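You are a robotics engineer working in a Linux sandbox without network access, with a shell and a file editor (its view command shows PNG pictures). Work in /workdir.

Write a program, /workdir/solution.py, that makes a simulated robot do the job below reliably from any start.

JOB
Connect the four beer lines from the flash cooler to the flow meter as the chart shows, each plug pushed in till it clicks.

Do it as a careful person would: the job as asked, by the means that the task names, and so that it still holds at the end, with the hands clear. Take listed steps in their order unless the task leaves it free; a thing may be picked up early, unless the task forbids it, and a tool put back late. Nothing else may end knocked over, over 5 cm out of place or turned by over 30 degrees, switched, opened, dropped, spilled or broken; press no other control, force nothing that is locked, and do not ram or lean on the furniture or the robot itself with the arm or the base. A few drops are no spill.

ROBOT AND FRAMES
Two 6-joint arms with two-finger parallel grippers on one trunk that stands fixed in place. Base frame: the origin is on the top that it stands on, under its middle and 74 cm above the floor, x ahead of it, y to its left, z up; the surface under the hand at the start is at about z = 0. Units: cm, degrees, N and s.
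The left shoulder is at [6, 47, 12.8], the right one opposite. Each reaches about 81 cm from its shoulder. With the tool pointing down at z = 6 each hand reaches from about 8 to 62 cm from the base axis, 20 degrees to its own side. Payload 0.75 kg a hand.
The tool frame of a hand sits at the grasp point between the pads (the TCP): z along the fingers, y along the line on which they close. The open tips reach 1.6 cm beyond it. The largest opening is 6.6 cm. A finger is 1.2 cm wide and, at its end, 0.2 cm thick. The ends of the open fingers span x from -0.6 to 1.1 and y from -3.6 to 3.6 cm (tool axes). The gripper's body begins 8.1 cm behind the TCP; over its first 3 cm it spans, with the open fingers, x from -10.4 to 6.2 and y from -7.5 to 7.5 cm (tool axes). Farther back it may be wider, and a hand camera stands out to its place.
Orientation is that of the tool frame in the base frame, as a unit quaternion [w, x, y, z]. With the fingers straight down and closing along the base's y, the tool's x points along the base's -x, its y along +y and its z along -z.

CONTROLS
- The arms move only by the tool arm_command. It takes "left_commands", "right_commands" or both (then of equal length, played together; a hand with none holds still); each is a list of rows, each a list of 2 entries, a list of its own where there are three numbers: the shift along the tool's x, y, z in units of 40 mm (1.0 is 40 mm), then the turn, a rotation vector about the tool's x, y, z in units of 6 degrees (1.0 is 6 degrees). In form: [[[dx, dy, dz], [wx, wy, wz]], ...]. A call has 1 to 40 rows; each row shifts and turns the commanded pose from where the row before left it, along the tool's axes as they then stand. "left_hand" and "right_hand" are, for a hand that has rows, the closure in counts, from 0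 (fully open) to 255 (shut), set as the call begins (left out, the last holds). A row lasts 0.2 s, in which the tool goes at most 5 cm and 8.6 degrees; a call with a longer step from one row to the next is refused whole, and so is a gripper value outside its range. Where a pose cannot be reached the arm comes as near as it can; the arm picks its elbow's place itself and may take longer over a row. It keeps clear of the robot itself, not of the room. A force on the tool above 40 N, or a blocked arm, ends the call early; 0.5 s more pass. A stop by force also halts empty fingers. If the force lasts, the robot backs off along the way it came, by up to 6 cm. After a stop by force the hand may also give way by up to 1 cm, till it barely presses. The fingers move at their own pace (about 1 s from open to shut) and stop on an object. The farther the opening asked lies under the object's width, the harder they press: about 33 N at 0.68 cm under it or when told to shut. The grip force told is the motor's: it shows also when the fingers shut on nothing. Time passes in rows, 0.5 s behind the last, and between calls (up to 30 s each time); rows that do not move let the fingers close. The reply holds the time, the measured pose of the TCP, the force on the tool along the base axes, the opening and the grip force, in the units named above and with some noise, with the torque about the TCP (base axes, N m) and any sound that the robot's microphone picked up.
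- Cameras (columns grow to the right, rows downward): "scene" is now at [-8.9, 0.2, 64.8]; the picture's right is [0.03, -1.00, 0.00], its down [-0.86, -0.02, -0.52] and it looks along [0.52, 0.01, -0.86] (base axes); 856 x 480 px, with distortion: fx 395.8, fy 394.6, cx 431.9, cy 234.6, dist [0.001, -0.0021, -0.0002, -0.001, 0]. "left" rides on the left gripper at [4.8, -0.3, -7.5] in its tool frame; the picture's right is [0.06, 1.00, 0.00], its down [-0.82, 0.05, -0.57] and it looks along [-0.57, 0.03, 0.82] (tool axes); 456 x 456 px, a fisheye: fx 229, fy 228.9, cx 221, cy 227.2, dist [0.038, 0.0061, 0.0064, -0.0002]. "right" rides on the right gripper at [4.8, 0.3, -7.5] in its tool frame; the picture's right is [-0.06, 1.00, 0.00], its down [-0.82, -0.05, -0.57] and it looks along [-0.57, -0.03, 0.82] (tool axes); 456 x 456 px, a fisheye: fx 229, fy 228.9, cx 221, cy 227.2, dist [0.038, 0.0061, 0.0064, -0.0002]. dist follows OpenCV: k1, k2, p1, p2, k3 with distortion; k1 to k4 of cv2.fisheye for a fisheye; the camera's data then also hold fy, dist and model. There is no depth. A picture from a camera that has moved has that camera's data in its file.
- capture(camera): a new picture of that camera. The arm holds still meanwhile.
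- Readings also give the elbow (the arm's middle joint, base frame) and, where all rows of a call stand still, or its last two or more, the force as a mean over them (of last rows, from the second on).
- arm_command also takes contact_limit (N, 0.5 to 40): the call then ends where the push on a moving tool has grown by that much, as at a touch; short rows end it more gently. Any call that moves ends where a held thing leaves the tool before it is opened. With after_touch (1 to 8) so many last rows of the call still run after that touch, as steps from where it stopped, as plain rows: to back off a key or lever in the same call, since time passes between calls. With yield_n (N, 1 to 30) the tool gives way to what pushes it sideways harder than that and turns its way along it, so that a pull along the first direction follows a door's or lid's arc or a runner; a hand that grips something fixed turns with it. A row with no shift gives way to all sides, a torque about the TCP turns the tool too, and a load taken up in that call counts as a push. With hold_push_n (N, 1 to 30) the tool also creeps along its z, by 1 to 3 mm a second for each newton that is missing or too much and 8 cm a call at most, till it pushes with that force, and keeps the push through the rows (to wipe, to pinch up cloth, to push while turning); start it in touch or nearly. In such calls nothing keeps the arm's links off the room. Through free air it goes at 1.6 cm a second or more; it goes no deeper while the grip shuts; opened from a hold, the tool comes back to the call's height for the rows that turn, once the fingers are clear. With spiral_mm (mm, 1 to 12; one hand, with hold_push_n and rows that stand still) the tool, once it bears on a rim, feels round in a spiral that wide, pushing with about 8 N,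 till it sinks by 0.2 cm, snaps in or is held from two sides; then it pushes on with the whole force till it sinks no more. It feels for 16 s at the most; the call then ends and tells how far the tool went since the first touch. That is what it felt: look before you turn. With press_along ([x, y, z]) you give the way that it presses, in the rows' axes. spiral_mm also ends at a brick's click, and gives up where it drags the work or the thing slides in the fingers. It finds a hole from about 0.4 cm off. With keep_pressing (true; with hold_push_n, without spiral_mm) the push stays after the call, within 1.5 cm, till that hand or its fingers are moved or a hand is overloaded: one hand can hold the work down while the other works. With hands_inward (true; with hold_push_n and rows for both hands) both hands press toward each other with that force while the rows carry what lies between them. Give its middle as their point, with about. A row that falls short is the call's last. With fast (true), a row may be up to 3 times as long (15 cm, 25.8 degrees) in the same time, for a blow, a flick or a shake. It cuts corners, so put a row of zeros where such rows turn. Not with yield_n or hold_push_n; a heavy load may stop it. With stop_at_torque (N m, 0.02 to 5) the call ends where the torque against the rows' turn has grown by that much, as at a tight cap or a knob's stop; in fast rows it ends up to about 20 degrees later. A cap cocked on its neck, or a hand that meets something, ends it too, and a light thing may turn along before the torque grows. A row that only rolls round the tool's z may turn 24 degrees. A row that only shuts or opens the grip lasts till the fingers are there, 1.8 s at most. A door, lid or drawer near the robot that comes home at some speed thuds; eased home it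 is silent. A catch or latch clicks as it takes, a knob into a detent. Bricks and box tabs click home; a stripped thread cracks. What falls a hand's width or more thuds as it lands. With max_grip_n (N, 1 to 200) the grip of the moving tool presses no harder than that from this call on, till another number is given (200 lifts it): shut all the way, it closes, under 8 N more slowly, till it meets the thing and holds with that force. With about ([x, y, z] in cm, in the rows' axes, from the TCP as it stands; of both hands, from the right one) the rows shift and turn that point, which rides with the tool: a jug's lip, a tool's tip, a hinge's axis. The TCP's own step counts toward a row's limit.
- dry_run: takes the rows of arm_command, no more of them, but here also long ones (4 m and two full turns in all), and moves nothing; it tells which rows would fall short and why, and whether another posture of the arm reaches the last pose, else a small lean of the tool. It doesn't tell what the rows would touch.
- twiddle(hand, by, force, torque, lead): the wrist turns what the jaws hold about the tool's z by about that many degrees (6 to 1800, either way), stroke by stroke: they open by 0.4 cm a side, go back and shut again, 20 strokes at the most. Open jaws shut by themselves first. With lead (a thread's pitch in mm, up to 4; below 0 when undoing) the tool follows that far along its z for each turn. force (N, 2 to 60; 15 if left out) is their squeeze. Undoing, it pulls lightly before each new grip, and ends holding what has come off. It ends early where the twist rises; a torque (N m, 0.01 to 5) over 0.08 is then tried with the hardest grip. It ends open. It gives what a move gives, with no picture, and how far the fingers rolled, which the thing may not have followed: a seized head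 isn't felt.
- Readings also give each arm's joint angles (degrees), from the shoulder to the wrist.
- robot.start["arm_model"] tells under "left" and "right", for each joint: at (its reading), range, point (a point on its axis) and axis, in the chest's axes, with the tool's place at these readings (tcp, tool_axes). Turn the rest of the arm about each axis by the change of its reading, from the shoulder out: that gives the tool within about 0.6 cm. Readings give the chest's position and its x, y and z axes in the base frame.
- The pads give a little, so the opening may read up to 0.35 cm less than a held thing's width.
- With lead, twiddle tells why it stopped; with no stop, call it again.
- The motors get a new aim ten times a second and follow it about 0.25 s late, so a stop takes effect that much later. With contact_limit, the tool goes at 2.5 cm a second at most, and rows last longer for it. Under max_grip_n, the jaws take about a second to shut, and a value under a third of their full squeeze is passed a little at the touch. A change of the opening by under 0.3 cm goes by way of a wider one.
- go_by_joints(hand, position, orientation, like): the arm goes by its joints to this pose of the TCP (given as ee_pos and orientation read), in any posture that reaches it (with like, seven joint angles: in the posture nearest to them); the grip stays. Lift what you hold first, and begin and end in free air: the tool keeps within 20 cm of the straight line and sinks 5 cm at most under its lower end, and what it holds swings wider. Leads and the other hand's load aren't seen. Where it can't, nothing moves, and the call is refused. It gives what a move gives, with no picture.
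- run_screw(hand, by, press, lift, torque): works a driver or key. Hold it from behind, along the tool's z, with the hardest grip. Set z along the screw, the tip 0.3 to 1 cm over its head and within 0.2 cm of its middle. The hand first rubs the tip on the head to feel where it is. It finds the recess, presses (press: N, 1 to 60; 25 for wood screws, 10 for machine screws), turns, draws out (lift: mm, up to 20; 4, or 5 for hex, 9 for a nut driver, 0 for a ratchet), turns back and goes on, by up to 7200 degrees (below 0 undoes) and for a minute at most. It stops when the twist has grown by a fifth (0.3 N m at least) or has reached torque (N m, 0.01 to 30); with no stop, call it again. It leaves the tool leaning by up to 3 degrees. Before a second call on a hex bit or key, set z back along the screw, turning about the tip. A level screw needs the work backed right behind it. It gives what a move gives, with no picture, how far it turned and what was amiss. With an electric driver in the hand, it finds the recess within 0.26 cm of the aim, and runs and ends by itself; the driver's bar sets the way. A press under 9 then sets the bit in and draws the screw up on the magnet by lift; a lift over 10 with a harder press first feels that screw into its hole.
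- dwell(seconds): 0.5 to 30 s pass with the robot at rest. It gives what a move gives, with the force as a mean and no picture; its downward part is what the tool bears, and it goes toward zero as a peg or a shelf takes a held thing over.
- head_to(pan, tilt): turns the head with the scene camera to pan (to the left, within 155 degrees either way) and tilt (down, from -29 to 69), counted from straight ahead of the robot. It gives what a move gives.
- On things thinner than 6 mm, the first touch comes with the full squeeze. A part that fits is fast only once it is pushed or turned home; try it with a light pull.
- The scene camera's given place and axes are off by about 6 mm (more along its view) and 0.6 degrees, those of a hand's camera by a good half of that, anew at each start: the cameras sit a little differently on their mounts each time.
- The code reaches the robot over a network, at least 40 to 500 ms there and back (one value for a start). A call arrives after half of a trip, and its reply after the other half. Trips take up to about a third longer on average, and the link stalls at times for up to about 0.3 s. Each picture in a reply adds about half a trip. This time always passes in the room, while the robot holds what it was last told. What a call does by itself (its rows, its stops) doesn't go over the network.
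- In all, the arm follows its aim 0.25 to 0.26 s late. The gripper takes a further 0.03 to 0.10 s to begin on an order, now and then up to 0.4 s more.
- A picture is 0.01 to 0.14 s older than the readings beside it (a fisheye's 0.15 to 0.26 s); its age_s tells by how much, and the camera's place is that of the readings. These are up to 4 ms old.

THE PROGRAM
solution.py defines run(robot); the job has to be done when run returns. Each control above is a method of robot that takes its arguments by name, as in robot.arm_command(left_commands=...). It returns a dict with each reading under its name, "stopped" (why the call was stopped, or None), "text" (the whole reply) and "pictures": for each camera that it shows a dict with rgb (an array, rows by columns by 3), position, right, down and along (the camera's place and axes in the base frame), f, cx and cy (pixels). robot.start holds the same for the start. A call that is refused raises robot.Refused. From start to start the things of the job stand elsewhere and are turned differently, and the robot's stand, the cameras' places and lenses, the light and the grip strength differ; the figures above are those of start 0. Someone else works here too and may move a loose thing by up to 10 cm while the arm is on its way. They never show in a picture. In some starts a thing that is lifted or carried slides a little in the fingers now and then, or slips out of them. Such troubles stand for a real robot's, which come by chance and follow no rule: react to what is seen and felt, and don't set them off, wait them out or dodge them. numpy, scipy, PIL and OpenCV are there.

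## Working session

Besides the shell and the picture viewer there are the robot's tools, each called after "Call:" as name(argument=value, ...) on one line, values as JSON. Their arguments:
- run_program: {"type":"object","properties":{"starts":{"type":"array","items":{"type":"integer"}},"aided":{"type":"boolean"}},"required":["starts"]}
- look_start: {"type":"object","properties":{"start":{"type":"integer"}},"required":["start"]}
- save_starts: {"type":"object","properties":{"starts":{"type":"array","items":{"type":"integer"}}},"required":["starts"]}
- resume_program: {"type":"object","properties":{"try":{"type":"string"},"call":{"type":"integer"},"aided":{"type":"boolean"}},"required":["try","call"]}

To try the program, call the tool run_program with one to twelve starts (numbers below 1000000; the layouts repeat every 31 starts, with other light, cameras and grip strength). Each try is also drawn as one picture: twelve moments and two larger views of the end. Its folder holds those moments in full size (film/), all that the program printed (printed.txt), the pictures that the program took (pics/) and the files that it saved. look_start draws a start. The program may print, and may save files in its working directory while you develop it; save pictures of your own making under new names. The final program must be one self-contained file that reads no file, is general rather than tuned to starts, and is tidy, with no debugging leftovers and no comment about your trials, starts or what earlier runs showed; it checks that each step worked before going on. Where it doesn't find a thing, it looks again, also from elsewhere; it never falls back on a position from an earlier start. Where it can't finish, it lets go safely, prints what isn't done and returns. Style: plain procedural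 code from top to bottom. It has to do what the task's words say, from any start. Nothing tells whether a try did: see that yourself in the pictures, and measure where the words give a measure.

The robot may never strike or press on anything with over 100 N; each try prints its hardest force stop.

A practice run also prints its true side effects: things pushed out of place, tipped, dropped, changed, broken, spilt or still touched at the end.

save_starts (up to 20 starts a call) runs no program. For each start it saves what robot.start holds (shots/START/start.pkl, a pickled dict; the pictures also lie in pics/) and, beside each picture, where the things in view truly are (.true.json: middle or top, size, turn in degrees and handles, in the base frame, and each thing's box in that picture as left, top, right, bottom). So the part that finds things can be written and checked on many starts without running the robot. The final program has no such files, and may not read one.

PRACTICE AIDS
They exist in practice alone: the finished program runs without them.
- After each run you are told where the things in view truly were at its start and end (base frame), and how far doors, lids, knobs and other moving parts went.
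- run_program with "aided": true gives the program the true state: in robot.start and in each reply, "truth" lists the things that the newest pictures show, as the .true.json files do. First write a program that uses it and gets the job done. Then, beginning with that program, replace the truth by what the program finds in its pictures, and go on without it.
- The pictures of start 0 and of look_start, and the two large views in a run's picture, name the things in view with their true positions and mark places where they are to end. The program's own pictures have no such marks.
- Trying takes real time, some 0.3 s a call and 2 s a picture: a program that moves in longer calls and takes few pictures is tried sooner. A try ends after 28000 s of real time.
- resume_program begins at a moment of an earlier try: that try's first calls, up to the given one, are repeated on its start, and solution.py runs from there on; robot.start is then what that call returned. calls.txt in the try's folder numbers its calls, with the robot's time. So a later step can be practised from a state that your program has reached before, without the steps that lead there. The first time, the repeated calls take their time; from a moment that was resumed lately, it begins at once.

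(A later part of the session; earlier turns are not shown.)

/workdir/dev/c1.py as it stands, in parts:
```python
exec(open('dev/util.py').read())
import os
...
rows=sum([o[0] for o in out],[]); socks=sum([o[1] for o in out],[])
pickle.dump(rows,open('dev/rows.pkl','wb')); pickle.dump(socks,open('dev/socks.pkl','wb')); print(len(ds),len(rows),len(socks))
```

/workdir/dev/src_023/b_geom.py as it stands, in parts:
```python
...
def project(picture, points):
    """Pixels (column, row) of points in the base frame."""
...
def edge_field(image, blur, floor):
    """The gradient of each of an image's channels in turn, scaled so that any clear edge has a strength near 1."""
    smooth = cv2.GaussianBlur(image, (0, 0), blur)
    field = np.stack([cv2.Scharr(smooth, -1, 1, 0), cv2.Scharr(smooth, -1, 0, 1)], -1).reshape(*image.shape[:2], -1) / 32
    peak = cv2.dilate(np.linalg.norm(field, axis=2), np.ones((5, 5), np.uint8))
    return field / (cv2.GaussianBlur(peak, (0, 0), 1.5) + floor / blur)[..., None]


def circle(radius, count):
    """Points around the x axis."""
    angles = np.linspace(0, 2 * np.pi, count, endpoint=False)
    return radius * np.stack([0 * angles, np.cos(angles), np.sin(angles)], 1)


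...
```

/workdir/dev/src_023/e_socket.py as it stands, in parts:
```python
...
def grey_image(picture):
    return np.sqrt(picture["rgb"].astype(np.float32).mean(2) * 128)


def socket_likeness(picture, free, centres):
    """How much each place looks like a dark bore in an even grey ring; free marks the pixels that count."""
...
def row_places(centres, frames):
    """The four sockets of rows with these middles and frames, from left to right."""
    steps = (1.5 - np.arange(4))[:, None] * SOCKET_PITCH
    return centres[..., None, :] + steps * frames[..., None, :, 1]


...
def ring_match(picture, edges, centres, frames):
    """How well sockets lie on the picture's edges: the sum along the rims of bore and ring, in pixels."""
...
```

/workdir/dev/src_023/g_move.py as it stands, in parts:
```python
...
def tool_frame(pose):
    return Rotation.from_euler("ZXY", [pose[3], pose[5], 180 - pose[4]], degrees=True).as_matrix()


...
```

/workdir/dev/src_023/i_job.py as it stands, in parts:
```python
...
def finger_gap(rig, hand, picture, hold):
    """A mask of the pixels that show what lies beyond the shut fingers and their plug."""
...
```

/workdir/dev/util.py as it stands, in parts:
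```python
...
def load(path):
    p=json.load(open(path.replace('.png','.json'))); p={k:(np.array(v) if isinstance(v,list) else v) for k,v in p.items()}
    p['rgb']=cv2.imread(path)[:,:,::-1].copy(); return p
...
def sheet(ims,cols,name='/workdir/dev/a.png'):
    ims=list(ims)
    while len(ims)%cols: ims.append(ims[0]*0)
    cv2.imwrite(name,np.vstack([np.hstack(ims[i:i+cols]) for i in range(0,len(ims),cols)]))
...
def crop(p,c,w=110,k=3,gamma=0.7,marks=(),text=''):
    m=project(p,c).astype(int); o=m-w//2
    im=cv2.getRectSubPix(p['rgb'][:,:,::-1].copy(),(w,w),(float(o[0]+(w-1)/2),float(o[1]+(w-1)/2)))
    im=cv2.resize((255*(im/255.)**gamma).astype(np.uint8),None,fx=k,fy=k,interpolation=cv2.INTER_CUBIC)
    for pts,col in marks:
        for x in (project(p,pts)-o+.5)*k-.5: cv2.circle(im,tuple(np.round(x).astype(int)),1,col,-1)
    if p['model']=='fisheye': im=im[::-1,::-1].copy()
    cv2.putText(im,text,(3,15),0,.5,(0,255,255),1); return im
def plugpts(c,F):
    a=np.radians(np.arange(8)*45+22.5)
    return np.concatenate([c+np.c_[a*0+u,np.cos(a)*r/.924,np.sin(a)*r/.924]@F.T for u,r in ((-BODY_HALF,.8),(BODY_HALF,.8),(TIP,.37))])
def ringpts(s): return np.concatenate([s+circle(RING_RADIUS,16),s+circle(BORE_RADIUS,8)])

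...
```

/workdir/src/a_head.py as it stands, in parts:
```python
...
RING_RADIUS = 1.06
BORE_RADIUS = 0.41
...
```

```bash
cd /workdir; cat > dev/c2.py <<'E'
exec(open('dev/util.py').read())
rows=pickle.load(open('dev/rows.pkl','rb'))
def P_(s):
    p=dict(s['p']); p['rgb']=cv2.imdecode(p['png'],1); return p
for s in rows:
    p=P_(s); near=s['args'][0]
    step=0.15
    aside, up = np.arange(-16, 16, step), np.arange(-6, 6, step)
    grid = near + np.stack(np.meshgrid([0], aside, up, indexing="ij"), -1)[0]
    free=np.ones(p["rgb"].shape[:2], np.float32)
    L = socket_likeness(p, free, grid).astype(np.float32)
    tops = np.argwhere((L == cv2.dilate(L, np.ones((15, 15), np.uint8))) & (L > 0.1))
    v=np.sort(L[tuple(tops.T)])[::-1][:9]
    r=s['res']
    if r is None: print(s['run'],s['n'],'None',v); continue
    pl=row_places(*r); edges = edge_field(grey_image(p), 0.9, 2.0)
    m=np.array([ring_match(p,edges,c,r[1]) for c in pl])
    per=np.array([np.linalg.norm(np.diff(project(p,c+circle(1,28)[[*range(28),0]]@r[1].T),axis=0),axis=1).sum() for c in pl])
    print(s['run'],s['n'],p['cam'][0],r[0]-near,'like',socket_likeness(p,free,pl),'m',m/per/(1.5*BORE_RADIUS+RING_RADIUS),'tops',v[3:6])
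E
python3 dev/c2.py
```

```text
016_start0 12 l [-0.37  4.24 -0.78] like [0. 0. 0. 0.] m [-0.02 -0.   -0.01 -0.04] tops [0.51 0.14 0.13]
016_start0 15 l [-1.08  3.41 -1.83] like [0. 0. 0. 0.] m [-0.07 -0.06 -0.04 -0.04] tops [0.34]
016_start0 21 r [ 0.91 -0.13  0.17] like [0. 0. 0. 0.] m [-0.05 -0.02 -0.05 -0.05] tops [0.33]
017_start0 12 l [-0.76  4.21 -1.22] like [0.52 0.53 0.49 0.5 ] m [0.64 0.65 0.64 0.64] tops [0.5  0.14 0.13]
017_start0 15 l [-0.5   3.41 -1.6 ] like [0.47 0.49 0.5  0.37] m [0.8  0.8  0.82 0.8 ] tops [0.36]
017_start0 21 r [ 0.33 -0.36 -0.24] like [0.45 0.49 0.47 0.35] m [0.82 0.83 0.83 0.8 ] tops [0.35]
017_start1 12 l [-0.61 -0.41  0.2 ] like [0.48 0.4  0.42 0.3 ] m [0.67 0.61 0.61 0.62] tops [0.31]
017_start1 15 l [-1.06 -0.23  0.02] like [0.48 0.45 0.39 0.39] m [0.82 0.81 0.81 0.8 ] tops [0.38]
017_start1 21 r [ 0.09 -1.14  0.3 ] like [0.4  0.37 0.34 0.35] m [0.82 0.8  0.81 0.8 ] tops [0.34]
017_start4 12 l [-2.9  -2.02  0.37] like [0.51 0.35 0.49 0.39] m [0.67 0.62 0.58 0.56] tops [0.34 0.15 0.14]
017_start4 15 l [-2.39 -1.37  0.16] like [0.47 0.53 0.52 0.49] m [0.83 0.83 0.83 0.82] tops [0.45]
017_start4 21 r [-1.75 -0.61 -0.35] like [0.5  0.55 0.54 0.51] m [0.84 0.82 0.84 0.82] tops [0.49]
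017_start5 12 l [-1.27 -0.95  0.5 ] like [0.42 0.55 0.55 0.46] m [0.7  0.71 0.69 0.64] tops [0.42 0.14 0.12]
017_start5 15 l [-1.54 -0.73  0.87] like [0.49 0.55 0.54 0.51] m [0.83 0.84 0.83 0.84] tops [0.48]
017_start5 21 r [-1.64  0.49  0.48] like [0.42 0.48 0.47 0.44] m [0.83 0.83 0.83 0.82] tops [0.43]
018_start0 12 l [-0.78  4.21 -1.24] like [0.53 0.52 0.52 0.48] m [0.64 0.65 0.63 0.63] tops [0.49 0.17 0.13]
018_start0 15 l [-0.49  3.4  -1.51] like [0.46 0.47 0.5  0.39] m [0.79 0.8  0.82 0.78] tops [0.39]
018_start0 21 r [ 0.32 -0.38 -0.25] like [0.45 0.48 0.45 0.36] m [0.81 0.83 0.82 0.79] tops [0.36]
018_start10 12 l [ 0.18  0.69 -0.34] like [0.45 0.46 0.46 0.45] m [0.58 0.6  0.58 0.62] tops [0.44]
018_start10 15 l [-0.01  0.28 -0.66] like [0.46 0.45 0.47 0.45] m [0.81 0.8  0.81 0.8 ] tops [0.44]
018_start10 20 r [-0.6   0.77  0.56] like [0.49 0.5  0.5  0.47] m [0.83 0.83 0.83 0.83] tops [0.48]
018_start12 12 l [-2.97 -0.41 -0.23] like [0.53 0.54 0.54 0.39] m [0.6  0.6  0.63 0.64] tops [0.37 0.14 0.13]
018_start12 15 l [-2.9  -0.03 -0.42] like [0.52 0.53 0.52 0.51] m [0.84 0.83 0.84 0.83] tops [0.47 0.15 0.11]
018_start12 21 r [-2.74  0.34  0.02] like [0.39 0.52 0.49 0.49] m [0.8  0.83 0.82 0.83] tops [0.38 0.19 0.11]
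018_start20 12 l [-1.59  0.81 -0.37] like [0.48 0.49 0.5  0.38] m [0.64 0.64 0.65 0.66] tops [0.38]
018_start20 15 l [-1.36  1.04 -0.53] like [0.41 0.43 0.45 0.43] m [0.81 0.81 0.81 0.81] tops [0.41 0.1 ]
018_start20 21 r [-0.42  0.77  0.78] like [0.4  0.39 0.41 0.36] m [0.8  0.81 0.82 0.8 ] tops [0.37]
018_start3 12 l [-1.53 -0.85  0.29] like [0.43 0.43 0.41 0.41] m [0.56 0.57 0.6  0.57] tops [0.42]
018_start3 15 l [-1.77 -0.5   0.32] like [0.44 0.39 0.3  0.43] m [0.81 0.81 0.78 0.81] tops [0.29]
018_start3 21 r [-2.3   0.57  0.49] like [0.45 0.37 0.44 0.45] m [0.82 0.8  0.82 0.82] tops [0.35]
018_start4 12 l [-2.71 -1.87  0.38] like [0.51 0.32 0.51 0.41] m [0.68 0.62 0.6  0.57] tops [0.3  0.12 0.12]
018_start4 15 l [-2.41 -1.37  0.25] like [0.45 0.53 0.52 0.49] m [0.82 0.84 0.83 0.82] tops [0.42]
018_start4 21 r [-1.72 -0.51 -0.12] like [0.51 0.54 0.54 0.51] m [0.84 0.84 0.84 0.84] tops [0.49]
018_start5 12 l [-1.28 -0.97  0.54] like [0.46 0.54 0.54 0.45] m [0.71 0.71 0.68 0.66] tops [0.45 0.15 0.13]
018_start5 15 l [-1.49 -0.76  0.91] like [0.49 0.54 0.54 0.51] m [0.84 0.83 0.83 0.83] tops [0.49]
018_start5 21 r [-1.68  0.5   0.57] like [0.44 0.48 0.47 0.44] m [0.82 0.83 0.84 0.82] tops [0.43]
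018_start8 12 l [-0.1   1.2   0.21] like [0.42 0.35 0.45 0.38] m [0.66 0.59 0.58 0.55] tops [0.34]
018_start8 15 l [-0.05  1.23  0.16] like [0.41 0.41 0.4  0.42] m [0.79 0.8  0.79 0.79] tops [0.39]
018_start8 21 r [0.35 1.58 0.95] like [0.4  0.4  0.38 0.41] m [0.81 0.81 0.82 0.82] tops [0.37]
019_start33 12 l [-1.26 -0.03 -1.44] like [0.39 0.32 0.43 0.39] m [0.64 0.64 0.59 0.57] tops [0.33]
019_start33 15 l [-0.6  -0.13 -1.76] like [0.41 0.39 0.36 0.42] m [0.77 0.77 0.78 0.78] tops [0.36]
019_start33 21 r [0.24 0.81 0.92] like [0.4  0.43 0.4  0.45] m [0.81 0.82 0.82 0.82] tops [0.4]
019_start35 12 l [-1.11 -2.02  0.4 ] like [0.51 0.46 0.51 0.49] m [0.69 0.66 0.61 0.58] tops [0.45 0.15 0.13]
019_start35 15 l [-1.35 -1.52  0.22] like [0.49 0.51 0.51 0.49] m [0.83 0.82 0.83 0.83] tops [0.47]
019_start35 21 r [-0.77 -0.77 -0.16] like [0.46 0.48 0.48 0.47] m [0.81 0.81 0.8  0.81] tops [0.45]
019_start36 12 l [-0.38 -0.73  0.65] like [0.37 0.45 0.44 0.38] m [0.7  0.69 0.66 0.63] tops [0.36]
019_start36 15 l [-0.69 -0.73  1.02] like [0.43 0.46 0.46 0.43] m [0.82 0.83 0.83 0.83] tops [0.42]
019_start36 21 r [-0.94  0.51  0.65] like [0.48 0.53 0.52 0.5 ] m [0.84 0.84 0.84 0.84] tops [0.47]
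019_start41 12 l [ 0.13  1.55 -0.3 ] like [0.47 0.49 0.47 0.46] m [0.62 0.6  0.55 0.6 ] tops [0.46]
019_start41 15 l [-0.2   1.67 -0.46] like [0.48 0.48 0.48 0.46] m [0.81 0.81 0.81 0.8 ] tops [0.45]
019_start41 21 r [-1.21  1.95  0.5 ] like [0.49 0.5  0.51 0.47] m [0.81 0.81 0.82 0.81] tops [0.46]
019_start48 12 l [-1.25 -1.4  -0.03] like [0.41 0.35 0.43 0.41] m [0.62 0.61 0.6  0.55] tops [0.36 0.1 ]
019_start48 15 l [-1.15 -1.17 -0.13] like [0.44 0.35 0.4  0.27] m [0.81 0.79 0.81 0.78] tops [0.26]
019_start48 21 r [-0.93 -0.34 -0.43] like [0.47 0.41 0.45 0.3 ] m [0.81 0.81 0.81 0.79] tops [0.3]
019_start51 12 l [-0.81  1.52 -0.25] like [0.47 0.48 0.48 0.35] m [0.65 0.66 0.65 0.64] tops [0.36]
019_start51 15 l [-0.27  1.27 -0.41] like [0.32 0.38 0.41 0.41] m [0.78 0.8  0.81 0.81] tops [0.32]
019_start51 21 r [0.68 1.18 0.95] like [0.36 0.42 0.44 0.45] m [0.81 0.82 0.83 0.82] tops [0.36]
019_start58 12 l [ 0.43 -1.37  0.87] like [0.49 0.51 0.49 0.39] m [0.62 0.63 0.61 0.55] tops [0.38]
019_start58 15 None [0.47 0.47 0.42]
019_start58 18 l [ 0.44 -1.59  1.53] like [0.48 0.47 0.42 0.46] m [0.83 0.83 0.81 0.82] tops [0.41]
019_start58 24 r [ 0.43 -2.18 -0.97] like [0.37 0.42 0.4  0.4 ] m [0.79 0.8  0.8  0.79] tops [0.36]
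019_start59 12 l [ 0.91 -0.85  0.73] like [0.48 0.46 0.44 0.46] m [0.68 0.65 0.6  0.54] tops [0.43]
019_start59 15 l [ 0.74 -0.78  1.08] like [0.47 0.48 0.48 0.46] m [0.82 0.82 0.82 0.82] tops [0.43 0.11]
019_start59 21 r [ 0.6  -2.25 -1.15] like [0.49 0.49 0.5  0.47] m [0.82 0.81 0.81 0.82] tops [0.46 0.12]
021_start28 12 l [ 0.93 -0.32  0.66] like [0.43 0.41 0.46 0.43] m [0.65 0.63 0.6  0.57] tops [0.39]
021_start28 15 l [ 0.78 -0.23  1.06] like [0.43 0.48 0.47 0.45] m [0.83 0.83 0.83 0.83] tops [0.43 0.1 ]
021_start28 21 r [ 0.53 -1.83 -1.15] like [0.52 0.52 0.53 0.51] m [0.82 0.83 0.83 0.84] tops [0.51 0.13]
022_start59 12 l [ 0.93 -0.82  0.7 ] like [0.48 0.46 0.45 0.46] m [0.69 0.65 0.6  0.53] tops [0.42]
022_start59 15 l [ 0.77 -0.79  1.09] like [0.46 0.48 0.48 0.46] m [0.82 0.82 0.82 0.82] tops [0.43 0.13]
022_start59 21 r [ 0.63 -2.25 -1.15] like [0.48 0.49 0.5  0.48] m [0.81 0.81 0.81 0.81] tops [0.46 0.13]
022_start62 12 l [-0.64  2.53 -1.46] like [0.43 0.45 0.45 0.28] m [0.68 0.67 0.63 0.6 ] tops [0.29]
022_start62 15 l [-0.62  2.29 -1.71] like [0.28 0.36 0.33 0.4 ] m [0.77 0.78 0.79 0.79] tops [0.27]
022_start62 21 r [ 0.22 -1.59 -0.3 ] like [0.31 0.38 0.46 0.4 ] m [0.79 0.8  0.81 0.8 ] tops [0.3]
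022_start64 12 l [-2.39  0.06 -1.3 ] like [0.49 0.47 0.44 0.41] m [0.66 0.67 0.64 0.59] tops [0.42 0.11]
022_start64 15 l [-2.32  0.6  -1.68] like [0.44 0.43 0.44 0.47] m [0.79 0.8  0.8  0.8 ] tops [0.39 0.13]
022_start64 21 r [-1.43  1.69  0.91] like [0.41 0.46 0.45 0.49] m [0.83 0.83 0.83 0.83] tops [0.41]
022_start72 12 l [-1.12  1.39 -0.47] like [0.48 0.5  0.5  0.49] m [0.59 0.61 0.62 0.65] tops [0.48 0.12 0.1 ]
022_start72 15 l [-0.48  1.61 -0.69] like [0.5  0.49 0.49 0.48] m [0.82 0.82 0.82 0.8 ] tops [0.47]
022_start72 21 r [-1.4   2.03  0.58] like [0.51 0.54 0.54 0.51] m [0.83 0.83 0.83 0.83] tops [0.5]
022_start76 12 l [ 0.9  -0.18  0.77] like [0.41 0.41 0.42 0.36] m [0.63 0.64 0.6  0.55] tops [0.35]
022_start76 15 l [ 0.52 -0.05  0.93] like [0.37 0.41 0.41 0.45] m [0.8  0.82 0.83 0.83] tops [0.37]
022_start76 21 r [-1.45 -1.11 -1.68] like [0.41 0.42 0.42 0.46] m [0.79 0.79 0.79 0.8 ] tops [0.39]
022_start80 12 l [ 0.29 -2.62  0.84] like [0.37 0.38 0.42 0.39] m [0.63 0.64 0.61 0.6 ] tops [0.35]
022_start80 15 l [ 0.01 -3.03  1.03] like [0.34 0.37 0.43 0.27] m [0.82 0.82 0.84 0.79] tops [0.26]
022_start80 21 r [ 0.66 -2.17 -0.86] like [0.41 0.45 0.47 0.32] m [0.79 0.81 0.81 0.77] tops [0.31]
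022_start81 12 l [-0.32 -1.38  0.04] like [0.49 0.4  0.46 0.48] m [0.69 0.65 0.61 0.59] tops [0.4]
022_start81 15 l [-0.04 -1.44  0.06] like [0.47 0.49 0.49 0.48] m [0.82 0.83 0.83 0.82] tops [0.46]
022_start81 20 r [-0.08 -2.16 -1.01] like [0.42 0.44 0.46 0.44] m [0.79 0.8  0.8  0.79] tops [0.41]
022_start88 12 l [-1.67 -1.64 -0.15] like [0.46 0.42 0.4  0.31] m [0.71 0.68 0.64 0.63] tops [0.31]
022_start88 15 l [-1.4  -1.49 -0.34] like [0.37 0.41 0.45 0.47] m [0.79 0.81 0.81 0.81] tops [0.36]
022_start88 21 r [-0.96  1.31  1.12] like [0.43 0.45 0.48 0.5 ] m [0.81 0.82 0.81 0.82] tops [0.45]
022_start90 12 l [-0.88 -1.17  0.54] like [0.49 0.34 0.46 0.48] m [0.69 0.66 0.63 0.6 ] tops [0.35]
022_start90 15 l [-1.   -1.14  0.93] like [0.49 0.5  0.5  0.47] m [0.82 0.82 0.83 0.83] tops [0.47 0.12]
022_start90 21 r [-1.18 -2.61 -1.1 ] like [0.43 0.44 0.43 0.41] m [0.79 0.81 0.8  0.79] tops [0.4  0.12]
023_start103 12 l [ 0.17  1.68 -0.28] like [0.4  0.43 0.43 0.41] m [0.58 0.58 0.54 0.55] tops [0.39]
023_start103 15 l [ 0.28  1.08 -0.4 ] like [0.43 0.42 0.42 0.4 ] m [0.81 0.81 0.81 0.79] tops [0.38]
023_start103 21 r [-0.61  1.53  0.54] like [0.5  0.51 0.51 0.49] m [0.83 0.83 0.83 0.83] tops [0.49]
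023_start110 12 l [-0.77 -0.74 -0.18] like [0.52 0.42 0.55 0.52] m [0.63 0.57 0.57 0.56] tops [0.42 0.15 0.14]
023_start110 15 l [-0.9  -0.49 -0.29] like [0.52 0.54 0.3  0.37] m [0.83 0.83 0.8  0.81] tops [0.29]
023_start110 21 r [-0.66  0.11 -0.45] like [0.49 0.46 0.36 0.34] m [0.83 0.83 0.8  0.81] tops [0.33]
023_start112 12 l [-1.08  0.66  0.05] like [0.49 0.51 0.42 0.51] m [0.67 0.66 0.61 0.6 ] tops [0.42 0.13 0.11]
023_start112 15 l [-1.02  0.16  0.07] like [0.5  0.51 0.51 0.49] m [0.83 0.83 0.83 0.82] tops [0.48]
023_start112 21 r [-0.83 -0.67 -1.01] like [0.48 0.49 0.51 0.48] m [0.81 0.81 0.81 0.81] tops [0.47]
023_start113 12 l [-1.53  0.56 -0.08] like [0.47 0.49 0.49 0.36] m [0.65 0.66 0.65 0.65] tops [0.36]
023_start113 15 l [-1.23  0.78 -0.25] like [0.29 0.47 0.42 0.43] m [0.76 0.81 0.81 0.81] tops [0.28]
023_start113 21 r [-0.26  0.58  0.94] like [0.4  0.48 0.43 0.45] m [0.82 0.82 0.82 0.81] tops [0.4]
023_start119 12 l [-2.03 -1.91 -0.18] like [0.52 0.4  0.52 0.29] m [0.73 0.69 0.67 0.65] tops [0.28 0.15 0.12]
023_start119 15 l [-2.29 -1.69 -0.39] like [0.38 0.42 0.48 0.48] m [0.8  0.81 0.81 0.81] tops [0.35]
023_start119 21 r [-1.68  0.94  1.05] like [0.33 0.39 0.48 0.5 ] m [0.79 0.81 0.82 0.82] tops [0.33]
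023_start120 12 l [-0.59 -1.93  0.96] like [0.45 0.46 0.43 0.38] m [0.63 0.63 0.63 0.61] tops [0.38]
023_start120 15 l [-1.2  -1.44  1.6 ] like [0.45 0.44 0.42 0.39] m [0.82 0.82 0.81 0.8 ] tops [0.4]
023_start120 21 r [-1.14 -1.89 -0.93] like [0.46 0.48 0.43 0.46] m [0.8  0.82 0.81 0.81] tops [0.43]
023_start121 12 l [ 1.43 -1.15  0.55] like [0.45 0.42 0.47 0.45] m [0.66 0.62 0.58 0.52] tops [0.4]
023_start121 15 l [ 1.21 -1.4   0.91] like [0.46 0.46 0.48 0.46] m [0.81 0.81 0.81 0.81] tops [0.42 0.11]
023_start121 21 r [ 1.15 -2.82 -1.22] like [0.48 0.48 0.47 0.48] m [0.83 0.84 0.84 0.84] tops [0.45 0.12]
023_start93 12 l [-0.82  2.67 -1.27] like [0.51 0.51 0.53 0.43] m [0.68 0.67 0.64 0.61] tops [0.44 0.13 0.11]
023_start93 15 l [-0.53  1.97 -1.5 ] like [0.43 0.45 0.41 0.33] m [0.79 0.79 0.78 0.77] tops [0.34]
023_start93 21 r [ 0.22 -1.95 -0.33] like [0.43 0.49 0.45 0.37] m [0.8  0.82 0.81 0.8 ] tops [0.36]
023_start95 12 l [-2.3   1.42 -1.51] like [0.43 0.4  0.38 0.42] m [0.65 0.68 0.66 0.63] tops [0.37 0.1 ]
023_start95 15 l [-2.07  1.14 -1.74] like [0.38 0.44 0.43 0.44] m [0.78 0.79 0.8  0.79] tops [0.37 0.1 ]
023_start95 21 r [-1.24  2.15  0.86] like [0.4  0.47 0.4  0.48] m [0.81 0.83 0.83 0.83] tops [0.39]
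023_start97 12 l [ 0.28 -1.21  0.27] like [0.41 0.43 0.43 0.42] m [0.67 0.64 0.57 0.53] tops [0.41]
023_start97 15 l [ 0.02 -1.45  0.17] like [0.43 0.44 0.44 0.42] m [0.8  0.81 0.81 0.8 ] tops [0.42]
023_start97 21 r [ 0.75 -0.54 -0.16] like [0.48 0.5  0.49 0.48] m [0.82 0.81 0.81 0.81] tops [0.47]
024_start125 12 l [ 0.41 -1.17  0.16] like [0.48 0.39 0.45 0.39] m [0.68 0.63 0.62 0.61] tops [0.37]
024_start125 15 l [ 0.51 -1.28  0.04] like [0.45 0.35 0.34 0.42] m [0.81 0.81 0.8  0.82] tops [0.33]
024_start125 21 r [ 1.46 -2.17  0.33] like [0.38 0.31 0.37 0.34] m [0.81 0.8  0.81 0.8 ] tops [0.29]
024_start127 12 l [-0.31 -0.13  0.48] like [0.43 0.44 0.45 0.41] m [0.59 0.62 0.59 0.59] tops [0.42]
024_start127 15 l [-0.06  0.77  0.52] like [0.45 0.35 0.41 0.4 ] m [0.81 0.79 0.8  0.79] tops [0.35]
024_start127 21 r [-0.48  1.78  0.66] like [0.4  0.38 0.36 0.45] m [0.8  0.79 0.8  0.81] tops [0.36]
024_start131 12 l [-0.09 -0.08  0.27] like [0.47 0.48 0.45 0.47] m [0.59 0.61 0.56 0.53] tops [0.45 0.12]
024_start131 15 l [-0.76 -0.12  0.36] like [0.48 0.51 0.49 0.4 ] m [0.81 0.82 0.82 0.81] tops [0.39]
024_start131 21 r [-0.42  0.08  0.57] like [0.51 0.51 0.52 0.42] m [0.83 0.83 0.83 0.83] tops [0.42]
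024_start132 12 l [0.59 1.02 0.22] like [0.45 0.42 0.46 0.43] m [0.66 0.6  0.56 0.53] tops [0.41]
024_start132 15 l [0.57 1.58 0.13] like [0.43 0.45 0.39 0.46] m [0.81 0.82 0.81 0.82] tops [0.38]
024_start132 21 r [1.2  1.87 1.08] like [0.44 0.45 0.46 0.49] m [0.84 0.83 0.83 0.84] tops [0.41]
024_start133 12 l [ 1.97 -0.39  0.37] like [0.38 0.33 0.42 0.33] m [0.65 0.64 0.63 0.62] tops [0.3]
024_start133 15 l [ 1.7  -0.59  0.57] like [0.39 0.38 0.33 0.36] m [0.81 0.8  0.79 0.8 ] tops [0.31]
024_start133 21 r [ 1.58 -1.35  0.29] like [0.46 0.42 0.45 0.43] m [0.83 0.82 0.84 0.82] tops [0.4]
024_start135 12 l [ 0.29 -1.01  0.27] like [0.49 0.49 0.5  0.48] m [0.62 0.66 0.64 0.6 ] tops [0.47]
024_start135 15 l [ 0.54 -1.77 -0.02] like [0.41 0.39 0.34 0.49] m [0.81 0.81 0.8  0.82] tops [0.35]
024_start135 21 r [ 0.75 -0.16 -0.94] like [0.43 0.44 0.44 0.45] m [0.81 0.81 0.81 0.81] tops [0.42]
024_start136 12 l [ 0.72  0.29 -0.44] like [0.4  0.43 0.42 0.4 ] m [0.6  0.6  0.59 0.59] tops [0.39]
024_start136 15 l [ 0.57  0.17 -0.53] like [0.31 0.35 0.34 0.4 ] m [0.77 0.79 0.78 0.79] tops [0.31]
024_start136 21 r [0.71 0.7  0.09] like [0.27 0.39 0.34 0.39] m [0.77 0.8  0.79 0.8 ] tops [0.26]
024_start137 12 l [0.66 0.07 0.54] like [0.34 0.46 0.45 0.39] m [0.63 0.6  0.52 0.44] tops [0.33]
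024_start137 15 l [0.2  0.07 1.02] like [0.42 0.37 0.38 0.36] m [0.82 0.81 0.81 0.8 ] tops [0.36]
024_start137 21 r [-0.85 -0.46 -0.67] like [0.48 0.38 0.4  0.4 ] m [0.81 0.8  0.81 0.81] tops [0.37]
024_start139 12 l [ 0.86  2.04 -0.17] like [0.51 0.37 0.5  0.49] m [0.69 0.66 0.61 0.59] tops [0.38 0.12]
024_start139 15 l [ 0.59  1.54 -0.65] like [0.5  0.45 0.44 0.51] m [0.83 0.83 0.83 0.84] tops [0.43]
024_start139 21 None [0.37 0.36 0.31]
024_start139 24 r [ 1.06 -0.69  0.58] like [0.4  0.38 0.35 0.38] m [0.81 0.82 0.83 0.82] tops [0.32]
024_start140 12 l [-0.56  0.68  0.19] like [0.44 0.47 0.51 0.51] m [0.65 0.68 0.64 0.67] tops [0.43 0.11 0.11]
024_start140 15 l [-0.62  0.22  0.05] like [0.52 0.47 0.49 0.48] m [0.84 0.83 0.82 0.83] tops [0.47]
024_start140 21 r [-1.39  1.49 -0.07] like [0.41 0.37 0.4  0.42] m [0.82 0.8  0.81 0.8 ] tops [0.37]
024_start145 12 l [ 0.4  -2.55  0.88] like [0.52 0.49 0.51 0.45] m [0.66 0.64 0.6  0.55] tops [0.44 0.12]
024_start145 15 l [ 0.32 -2.23  1.01] like [0.51 0.51 0.52 0.5 ] m [0.83 0.83 0.84 0.82] tops [0.48]
024_start145 21 r [ 0.33 -1.63 -0.1 ] like [0.49 0.5  0.49 0.49] m [0.83 0.83 0.82 0.81] tops [0.47]
024_start146 12 l [-2.49  1.07  1.86] like [0.   0.03 0.08 0.  ] m [0.15 0.21 0.23 0.05] tops [0.3  0.14 0.13]
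024_start146 15 l [-2.08  1.02 -1.08] like [0.48 0.47 0.47 0.48] m [0.82 0.82 0.81 0.81] tops [0.43 0.11]
024_start146 21 r [-1.88  1.76  0.5 ] like [0.45 0.46 0.47 0.49] m [0.82 0.81 0.82 0.82] tops [0.42 0.11]
```

```bash
cd /workdir; cat > dev/c3.py <<'E'
exec(open('dev/util.py').read())
socks=pickle.load(open('dev/socks.pkl','rb'))
def P_(s):
    p=dict(s['p']); p['rgb']=cv2.imdecode(p['png'],1); return p
out=[]
for i,s in enumerate(socks):
    if s['hold'] is None or int(s['run'][:3])<17: continue
    p=P_(s); near,frame,within,depth=s['args'][-4:]
    rig={'h':{'pose':p['pose'],'width':p['width']}}
    free=finger_gap(rig,'h',p,s['hold'])
    steps = np.arange(-within, within, 0.06)
    grid = near + np.stack(np.meshgrid([0], steps, steps), -1).reshape(-1, 3) @ frame.T
    L=socket_likeness(p,free,grid)
    r=s['res']
    if r is None: out.append((i,s['run'],s['n'],depth<0.5,L.max(),np.nan,np.nan,np.zeros(3)*np.nan,s['nxt'])); continue
    edges = edge_field(grey_image(p), 0.9, 2.0) * cv2.erode(free, np.ones((3, 3), np.uint8))[..., None]
    m=ring_match(p,edges,r,frame)
    per=np.linalg.norm(np.diff(project(p,r+circle(1,28)[[*range(28),0]]@frame.T),axis=0),axis=1).sum()
    out.append((i,s['run'],s['n'],depth<0.5,L.max(),float(socket_likeness(p,free,r[None])[0]),m/per/(1.5*BORE_RADIUS+RING_RADIUS),(r-near)@frame,s['nxt']))
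pickle.dump(out,open('dev/sockstat.pkl','wb'))
for t in (False,True):
    for bad in (False,True):
        o=[x for x in out if x[3]==t and ('146' in x[1])==bad]
        print('touch',t,'146',bad,len(o),'none',sum(np.isnan(x[5]) for x in o))
        for k,nm in ((4,'Lmax'),(5,'Lfit'),(6,'match')): print('  ',nm,np.nanpercentile([x[k] for x in o],[0,1,3,10,30,50,70,90,100]))
        print('   d',np.nanpercentile([x[7] for x in o],[0,2,50,98,100],axis=0).T.round(2).tolist())
for x in out:
    if '146' not in x[1] and (x[4]<0.25 or not x[6]>0.35): print(x[1:4],'%.2f %.2f %.2f'%x[4:7],x[7],x[8])
E
python3 dev/c3.py
```

```text
touch False 146 False 375 none 0
   Lmax [0.13 0.33 0.38 0.42 0.45 0.48 0.51 0.54 0.6 ]
   Lfit [0.   0.24 0.35 0.41 0.44 0.47 0.5  0.53 0.58]
   match [0.13 0.25 0.38 0.59 0.68 0.73 0.8  0.82 0.84]
   d [[-1.05, -0.67, -0.07, 0.86, 1.53], [-0.97, -0.76, 0.13, 1.73, 2.0], [-1.41, -0.88, -0.04, 1.34, 1.99]]
touch False 146 True 22 none 1
   Lmax [0.11 0.12 0.12 0.13 0.14 0.17 0.2  0.49 0.5 ]
   Lfit [0.   0.   0.   0.   0.   0.09 0.19 0.49 0.5 ]
   match [0.12 0.12 0.13 0.15 0.18 0.21 0.23 0.81 0.83]
   d [[-1.19, -1.05, -0.1, 0.72, 0.91], [-0.98, -0.74, 0.57, 0.89, 0.95], [-2.58, -2.26, 0.06, 2.39, 2.4]]
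touch True 146 False 388 none 5
   Lmax [0.03 0.09 0.21 0.28 0.39 0.42 0.45 0.48 0.55]
   Lfit [0.03 0.16 0.19 0.27 0.36 0.4  0.43 0.46 0.53]
   match [0.16 0.33 0.36 0.44 0.48 0.52 0.59 0.7  0.79]
   d [[-0.01, -0.01, -0.0, 0.0, 0.01], [-1.15, -0.74, -0.0, 0.37, 0.76], [-0.41, -0.34, -0.05, 0.51, 0.6]]
touch True 146 True 51 none 3
   Lmax [0.11 0.11 0.11 0.14 0.17 0.18 0.19 0.24 0.42]
   Lfit [0.   0.   0.   0.   0.   0.03 0.11 0.24 0.41]
   match [0.08 0.08 0.09 0.1  0.14 0.18 0.22 0.38 0.55]
   d [[-0.01, -0.0, -0.0, 0.0, 0.0], [-1.11, -0.66, -0.2, 0.27, 0.38], [-0.64, -0.48, 0.12, 1.61, 1.61]]
('018_start10', 180, True) 0.22 0.21 0.59 [-0.   -0.16 -0.31] [('slide_in', np.True_), ('enter_socket', None), ('fit_socket', None)]
('018_start10', 267, True) 0.18 0.15 0.34 [-0.   -0.16 -0.33] [('slide_in', np.True_), ('enter_socket', None), ('fit_socket', None)]
('018_start12', 222, True) 0.19 0.16 0.48 [-0.   -0.21 -0.11] [('slide_in', np.False_), ('slide_in', np.False_), ('fit_socket', None)]
('018_start12', 245, True) 0.24 0.18 0.35 [-0.   -0.01 -0.01] [('slide_in', np.False_), ('slide_in', np.False_), ('slide_in', np.False_)]
('018_start12', 276, True) 0.24 0.03 0.34 [-0.   -0.01 -0.04] [('slide_in', np.False_), ('slide_in', np.False_), ('slide_in', np.True_)]
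('018_start12', 441, False) 0.13 0.14 0.22 [0.72 0.29 1.99] [('fit_socket', None), ('enter_socket', None)]
('018_start12', 446, True) 0.03 nan nan [nan nan nan] [('enter_socket', None)]
('018_start8', 366, True) 0.16 0.14 0.54 [ 0.   -0.06 -0.23] [('slide_in', np.True_), ('enter_socket', None), ('fit_socket', None)]
('019_start33', 97, True) 0.26 0.18 0.16 [-0.   -0.49  0.5 ] [('slide_in', np.True_), ('enter_socket', None)]
('019_start33', 187, False) 0.45 0.34 0.28 [0.33 1.83 0.6 ] [('fit_socket', None), ('slide_in', np.False_), ('slide_in', np.True_)]
('019_start33', 251, False) 0.48 0.43 0.30 [-0.03  1.7  -0.06] [('fit_socket', None), ('slide_in', np.True_), ('enter_socket', None)]
('019_start33', 298, False) 0.24 0.00 0.19 [0.68 1.94 1.35] [('fit_socket', None), ('slide_in', np.False_), ('slide_in', np.False_)]
('019_start33', 303, True) 0.50 0.49 0.34 [-0.   -1.07  0.58] [('slide_in', np.False_), ('slide_in', np.False_), ('fit_socket', None)]
('019_start33', 373, True) 0.21 0.19 0.55 [-0.   -0.08 -0.32] [('slide_in', np.True_), ('enter_socket', None)]
('019_start33', 456, False) 0.46 0.44 0.34 [ 0.65  1.5  -0.86] [('fit_socket', None), ('slide_in', np.True_), ('enter_socket', None)]
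('019_start35', 460, True) 0.23 0.20 0.57 [-0.    0.27 -0.22] [('slide_in', np.True_), ('enter_socket', None)]
('019_start41', 210, True) 0.43 0.40 0.29 [-0.   -0.37  0.02] [('slide_in', np.True_), ('enter_socket', None)]
('019_start41', 427, True) 0.23 0.21 0.55 [-0.   -0.15 -0.27] [('slide_in', np.True_), ('enter_socket', None)]
('019_start41', 516, True) 0.23 0.20 0.57 [-0.   -0.13 -0.13] [('slide_in', np.True_), ('enter_socket', None)]
('019_start59', 319, True) 0.04 nan nan [nan nan nan] [('fit_socket', None), ('fit_socket', None), ('enter_socket', None)]
('019_start59', 328, True) 0.10 nan nan [nan nan nan] [('fit_socket', None), ('enter_socket', None)]
('019_start59', 337, True) 0.06 nan nan [nan nan nan] [('enter_socket', None), ('fit_socket', None)]
('022_start64', 119, False) 0.39 0.02 0.25 [0.57 2.   0.53] [('fit_socket', None), ('slide_in', True), ('enter_socket', None)]
('022_start64', 208, False) 0.49 0.47 0.29 [ 0.27  1.86 -0.2 ] [('fit_socket', None), ('slide_in', True), ('enter_socket', None)]
('022_start64', 258, True) 0.23 0.20 0.53 [-0.   -0.08 -0.4 ] [('slide_in', True), ('enter_socket', None)]
('022_start64', 297, False) 0.57 0.56 0.35 [0.78 1.97 1.33] [('fit_socket', None), ('slide_in', np.False_), ('slide_in', np.False_)]
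('022_start64', 406, False) 0.16 0.05 0.13 [-0.12  1.52  1.74] [('enter_socket', None), ('fit_socket', None)]
('022_start64', 479, False) 0.48 0.31 0.24 [-0.18  1.55 -0.9 ] [('fit_socket', None), ('slide_in', np.False_), ('slide_in', True)]
('022_start72', 154, True) 0.04 nan nan [nan nan nan] [('fit_socket', None), ('slide_in', True), ('enter_socket', None)]
('022_start72', 420, True) 0.24 0.22 0.52 [-0.   -0.13 -0.26] [('slide_in', True), ('enter_socket', None)]
('022_start88', 277, True) 0.21 0.21 0.38 [-0.   -0.19 -0.35] [('slide_in', True), ('enter_socket', None)]
('022_start88', 405, True) 0.25 0.19 0.57 [-0.   -0.22 -0.39] [('slide_in', True), ('enter_socket', None)]
('023_start103', 219, True) 0.25 0.24 0.52 [ 0.   -0.17 -0.17] [('slide_in', True), ('enter_socket', None)]
('023_start103', 263, True) 0.22 0.18 0.58 [-0.   -0.17 -0.26] [('slide_in', True), ('enter_socket', None)]
('023_start119', 269, True) 0.17 0.12 0.43 [-0.   -0.2  -0.35] [('slide_in', True), ('enter_socket', None)]
('023_start95', 282, True) 0.21 0.20 0.49 [-0.   -0.06 -0.34] [('slide_in', True), ('enter_socket', None)]
('023_start97', 378, True) 0.20 0.19 0.49 [-0.    0.33 -0.2 ] [('slide_in', True), ('enter_socket', None)]
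('024_start127', 122, True) 0.21 0.20 0.47 [-0.   -0.05 -0.3 ] [('slide_in', True), ('enter_socket', None)]
('024_start132', 181, True) 0.20 0.18 0.59 [ 0.   -0.06 -0.23] [('slide_in', True), ('enter_socket', None)]
('024_start132', 536, True) 0.47 0.43 0.32 [-0.   -0.27 -0.02] [('slide_in', np.False_), ('slide_in', np.False_), ('fit_socket', None)]
('024_start132', 561, True) 0.41 0.39 0.19 [-0.    0.02 -0.01] [('slide_in', np.False_), ('slide_in', np.False_), ('slide_in', True)]
('024_start135', 249, True) 0.21 0.18 0.56 [-0.    0.12 -0.14] [('slide_in', True), ('enter_socket', None)]
('024_start135', 335, True) 0.22 0.21 0.48 [-0.    0.16 -0.14] [('slide_in', True), ('enter_socket', None)]
('024_start136', 385, True) 0.22 0.20 0.52 [-0.01 -0.22 -0.19] [('slide_in', True), ('enter_socket', None)]
```

```bash
cd /workdir; cat > dev/c4.py <<'E'
exec(open('dev/util.py').read())
socks=pickle.load(open('dev/socks.pkl','rb'))
def P_(s):
    p=dict(s['p']); p['rgb']=cv2.imdecode(p['png'],1); return p
ims=[]
for a in sys.argv[1:]:
    run,n=a.split(':'); s=[s for s in socks if s['run']==run and s['n']==int(n)][0]; p=P_(s)
    T=tool_frame(p['pose']); c=p['pose'][:3]+T@s['hold'][0]; F=T@s['hold'][1]
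    marks=[(plugpts(c,F),(255,0,255))]+([(ringpts(s['res']),(0,255,0))] if s['res'] is not None else [])
    ims.append(crop(p,c+F[:,0]*3,110,2.8,0.7,marks,a[4:]))
sheet(ims,5)
E
python3 - <<'E'
import pickle,numpy as np
np.set_printoptions(precision=2,suppress=True)
o=pickle.load(open('/workdir/dev/sockstat.pkl','rb'))
for x in o:
    if x[1]>='022' and '146' not in x[1] and x[3] and x[8] and x[8][0][0]=='slide_in' and not x[8][0][1]: print(x[1:3],'%.2f %.2f %.2f'%x[4:7],x[7],[(a[0][:5],a[1] if a[1] is None else bool(a[1])) for a in x[8]])
E
```

```text
('022_start59', 205) 0.43 0.40 0.36 [-0.    0.32 -0.18] [('slide', False), ('slide', False), ('fit_s', None)]
('022_start64', 302) 0.54 0.52 0.38 [-0.   -0.88  0.55] [('slide', False), ('slide', False), ('fit_s', None)]
('022_start64', 484) 0.54 0.53 0.45 [-0.   -0.01  0.35] [('slide', False), ('slide', True), ('enter', None)]
('022_start81', 92) 0.34 0.32 0.42 [-0.01  0.21 -0.39] [('slide', False), ('slide', False), ('fit_s', None)]
('022_start81', 117) 0.36 0.29 0.35 [-0.   -0.6   0.46] [('slide', False), ('slide', True), ('enter', None)]
('023_start112', 290) 0.46 0.45 0.77 [-0.    0.16  0.09] [('slide', False), ('slide', True), ('enter', None)]
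('023_start95', 212) 0.43 0.41 0.48 [-0.   -0.74  0.51] [('slide', False), ('slide', False), ('fit_s', None)]
('023_start95', 327) 0.49 0.47 0.36 [-0.   -1.15  0.6 ] [('slide', False), ('slide', False), ('fit_s', None)]
('024_start127', 373) 0.45 0.44 0.44 [-0.   -0.01 -0.13] [('slide', False), ('slide', True), ('enter', None)]
('024_start132', 536) 0.47 0.43 0.32 [-0.   -0.27 -0.02] [('slide', False), ('slide', False), ('fit_s', None)]
('024_start132', 561) 0.41 0.39 0.19 [-0.    0.02 -0.01] [('slide', False), ('slide', False), ('slide', True)]
('024_start133', 161) 0.45 0.43 0.47 [-0.    0.04 -0.1 ] [('slide', False), ('slide', True), ('enter', None)]
('024_start139', 79) 0.43 0.40 0.62 [-0.   -0.01  0.17] [('slide', False), ('slide', True), ('enter', None)]
('024_start139', 131) 0.25 0.24 0.50 [-0.   -0.13 -0.18] [('slide', False), ('slide', False), ('fit_s', None)]
('024_start139', 431) 0.49 0.45 0.62 [-0.01 -0.1   0.01] [('slide', False), ('slide', False), ('fit_s', None)]
('024_start139', 456) 0.49 0.47 0.40 [-0.    0.06  0.04] [('slide', False), ('slide', True), ('enter', None)]
('024_start140', 350) 0.41 0.38 0.62 [-0.   -0.06 -0.12] [('slide', False), ('slide', True), ('enter', None)]
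```

```bash
cd /workdir; python3 dev/c4.py 022_start64:297 022_start64:302 022_start64:406 022_start64:484 018_start12:441 023_start95:212 023_start95:327 024_start132:536 024_start132:561 022_start81:92 024_start139:131 024_start139:431 024_start139:456 019_start59:319 022_start59:205
```

```text
(no output)
```

View /workdir/dev/a.png

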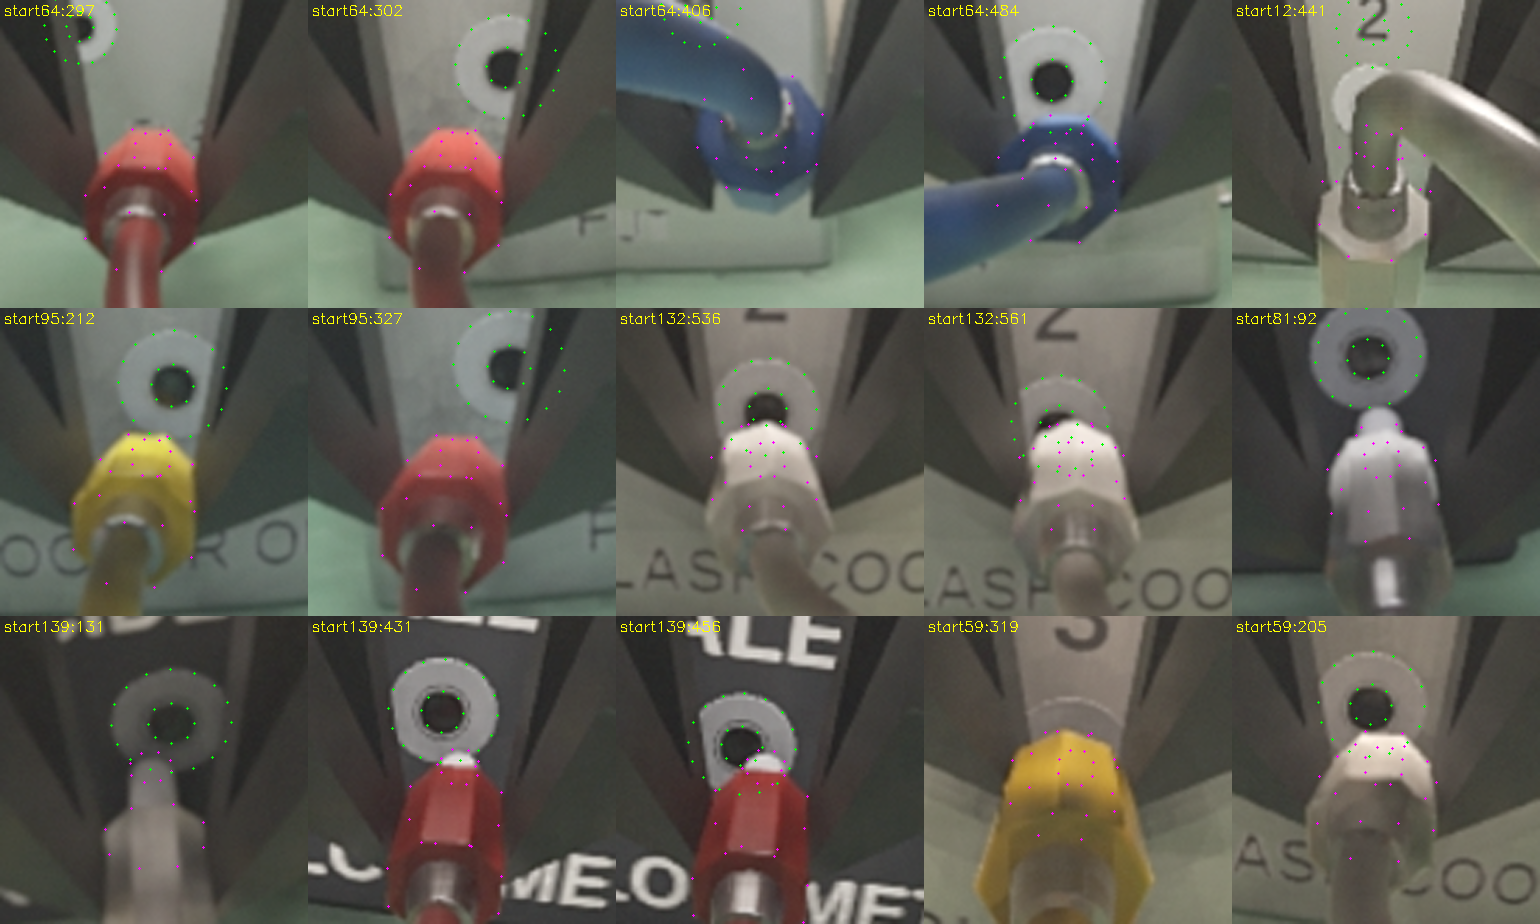

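```bash
cd /workdir; grep -n -B4 "aim_grasp None" runs/024_start146/log.txt | grep -v loose_plugs | cut -c1-190 | grep -v "^--" | head -70
```

```text
58-  70  208 next_step ========== ((white, cooler), {kind: plug in, hand: left, centre: [36.94 40.07  0.8 ], yaw: 100.00, score: -2.36}) grasp [ 36.59  39.08   2.21 100.    45.   -20.  ] to 
59-  73  219 plug_on_table None
60:  73  219 aim_grasp None
1275-1431 3056 next_step ========== ((white, cooler), {kind: plug in, hand: left, centre: [22.24 35.57  0.8 ], yaw: 80.00, score: 12.20}) grasp [22.08 34.67  2.   80.   45.    0.  ] to [34.8
1276-1434 3067 plug_on_table None
1277:1434 3067 aim_grasp None
1439-1635 3536 next_step ========== ((white, cooler), {kind: plug in, hand: left, centre: [15.34 33.47  0.8 ], yaw: 100.00, score: 9.91}) grasp [ 15.73  32.61   2.13 100.    45.    10.  ] to
1440-1638 3547 plug_on_table None
1441:1638 3547 aim_grasp None
1446-1644 3564 next_step ========== ((white, cooler), {kind: plug in, hand: left, centre: [15.34 33.47  0.8 ], yaw: 100.00, score: 9.91}) grasp [ 15.73  32.61   2.13 100.    45.    10.  ] to
1447-1647 3575 plug_on_table None
1448:1647 3575 aim_grasp None
1457-1656 3605 fit_plug ([24.74 10.85  0.61], ypr[-55.2   1.6   0.3], 0.30)
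1458-1656 3605 fit_plug ([25.8  11.4   1.76], ypr[-76.1   3.3   8.8], 0.35)
1459-1656 3605 fit_plug ([25.81 11.12  1.35], ypr[-75.4   5.5  22.8], 0.34)
1460-1656 3605 plug_on_table None
1461:1656 3605 aim_grasp None
1690-1933 4214 next_step ========== ((blue, cooler), {kind: plug in, hand: left, centre: [36.34 12.77  0.8 ], yaw: -60.00, score: 5.14}) grasp [ 35.89  13.56   2.   -60.    45.     0.  ] to 
1691-1936 4225 plug_on_table None
1692:1936 4225 aim_grasp None
1697-1942 4249 next_step ========== ((blue, cooler), {kind: plug in, hand: left, centre: [36.34 12.77  0.8 ], yaw: -60.00, score: 5.14}) grasp [ 35.89  13.56   2.   -60.    45.     0.  ] to 
1698-1945 4259 plug_on_table None
1699:1945 4259 aim_grasp None
1733-1999 4414 carry_out True
1735-2003 4429 next_step ========== ((white, cooler), {kind: plug in, hand: left, centre: [19.84 31.97  0.8 ], yaw: 120.00, score: 8.15}) grasp [ 20.74  31.44   2.21 120.    45.    20.  ] to
1736-2006 4441 plug_on_table None
1737:2006 4441 aim_grasp None
1739-2008 4445 carry_out False
1741-2012 4457 next_step ========== ((white, cooler), {kind: plug in, hand: left, centre: [19.84 31.97  0.8 ], yaw: 120.00, score: 8.15}) grasp [ 20.74  31.44   2.21 120.    45.    20.  ] to
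1742-2015 4469 plug_on_table None
1743:2015 4469 aim_grasp None
1767-2070 4615 carry_out True
1769-2074 4632 next_step ========== ((white, cooler), {kind: plug in, hand: left, centre: [24.64 33.47  0.8 ], yaw: 130.00, score: 7.05}) grasp [ 25.41  32.92   2.13 130.    45.    10.  ] to
1770-2077 4644 plug_on_table None
1771:2077 4644 aim_grasp None
1773-2079 4648 carry_out False
1775-2083 4660 next_step ========== ((white, cooler), {kind: plug in, hand: left, centre: [24.64 33.47  0.8 ], yaw: 130.00, score: 7.05}) grasp [ 25.41  32.92   2.13 130.    45.    10.  ] to
1776-2086 4673 plug_on_table None
1777:2086 4673 aim_grasp None
2133-2511 5545 carry_out False
2135-2515 5561 next_step ========== ((white, cooler), {kind: plug in, hand: left, centre: [28.54 36.17  0.8 ], yaw: 70.00, score: 12.20}) grasp [28.23 35.31  2.   70.   45.    0.  ] to [34.8
2136-2518 5571 plug_on_table None
2137:2518 5571 aim_grasp None
```

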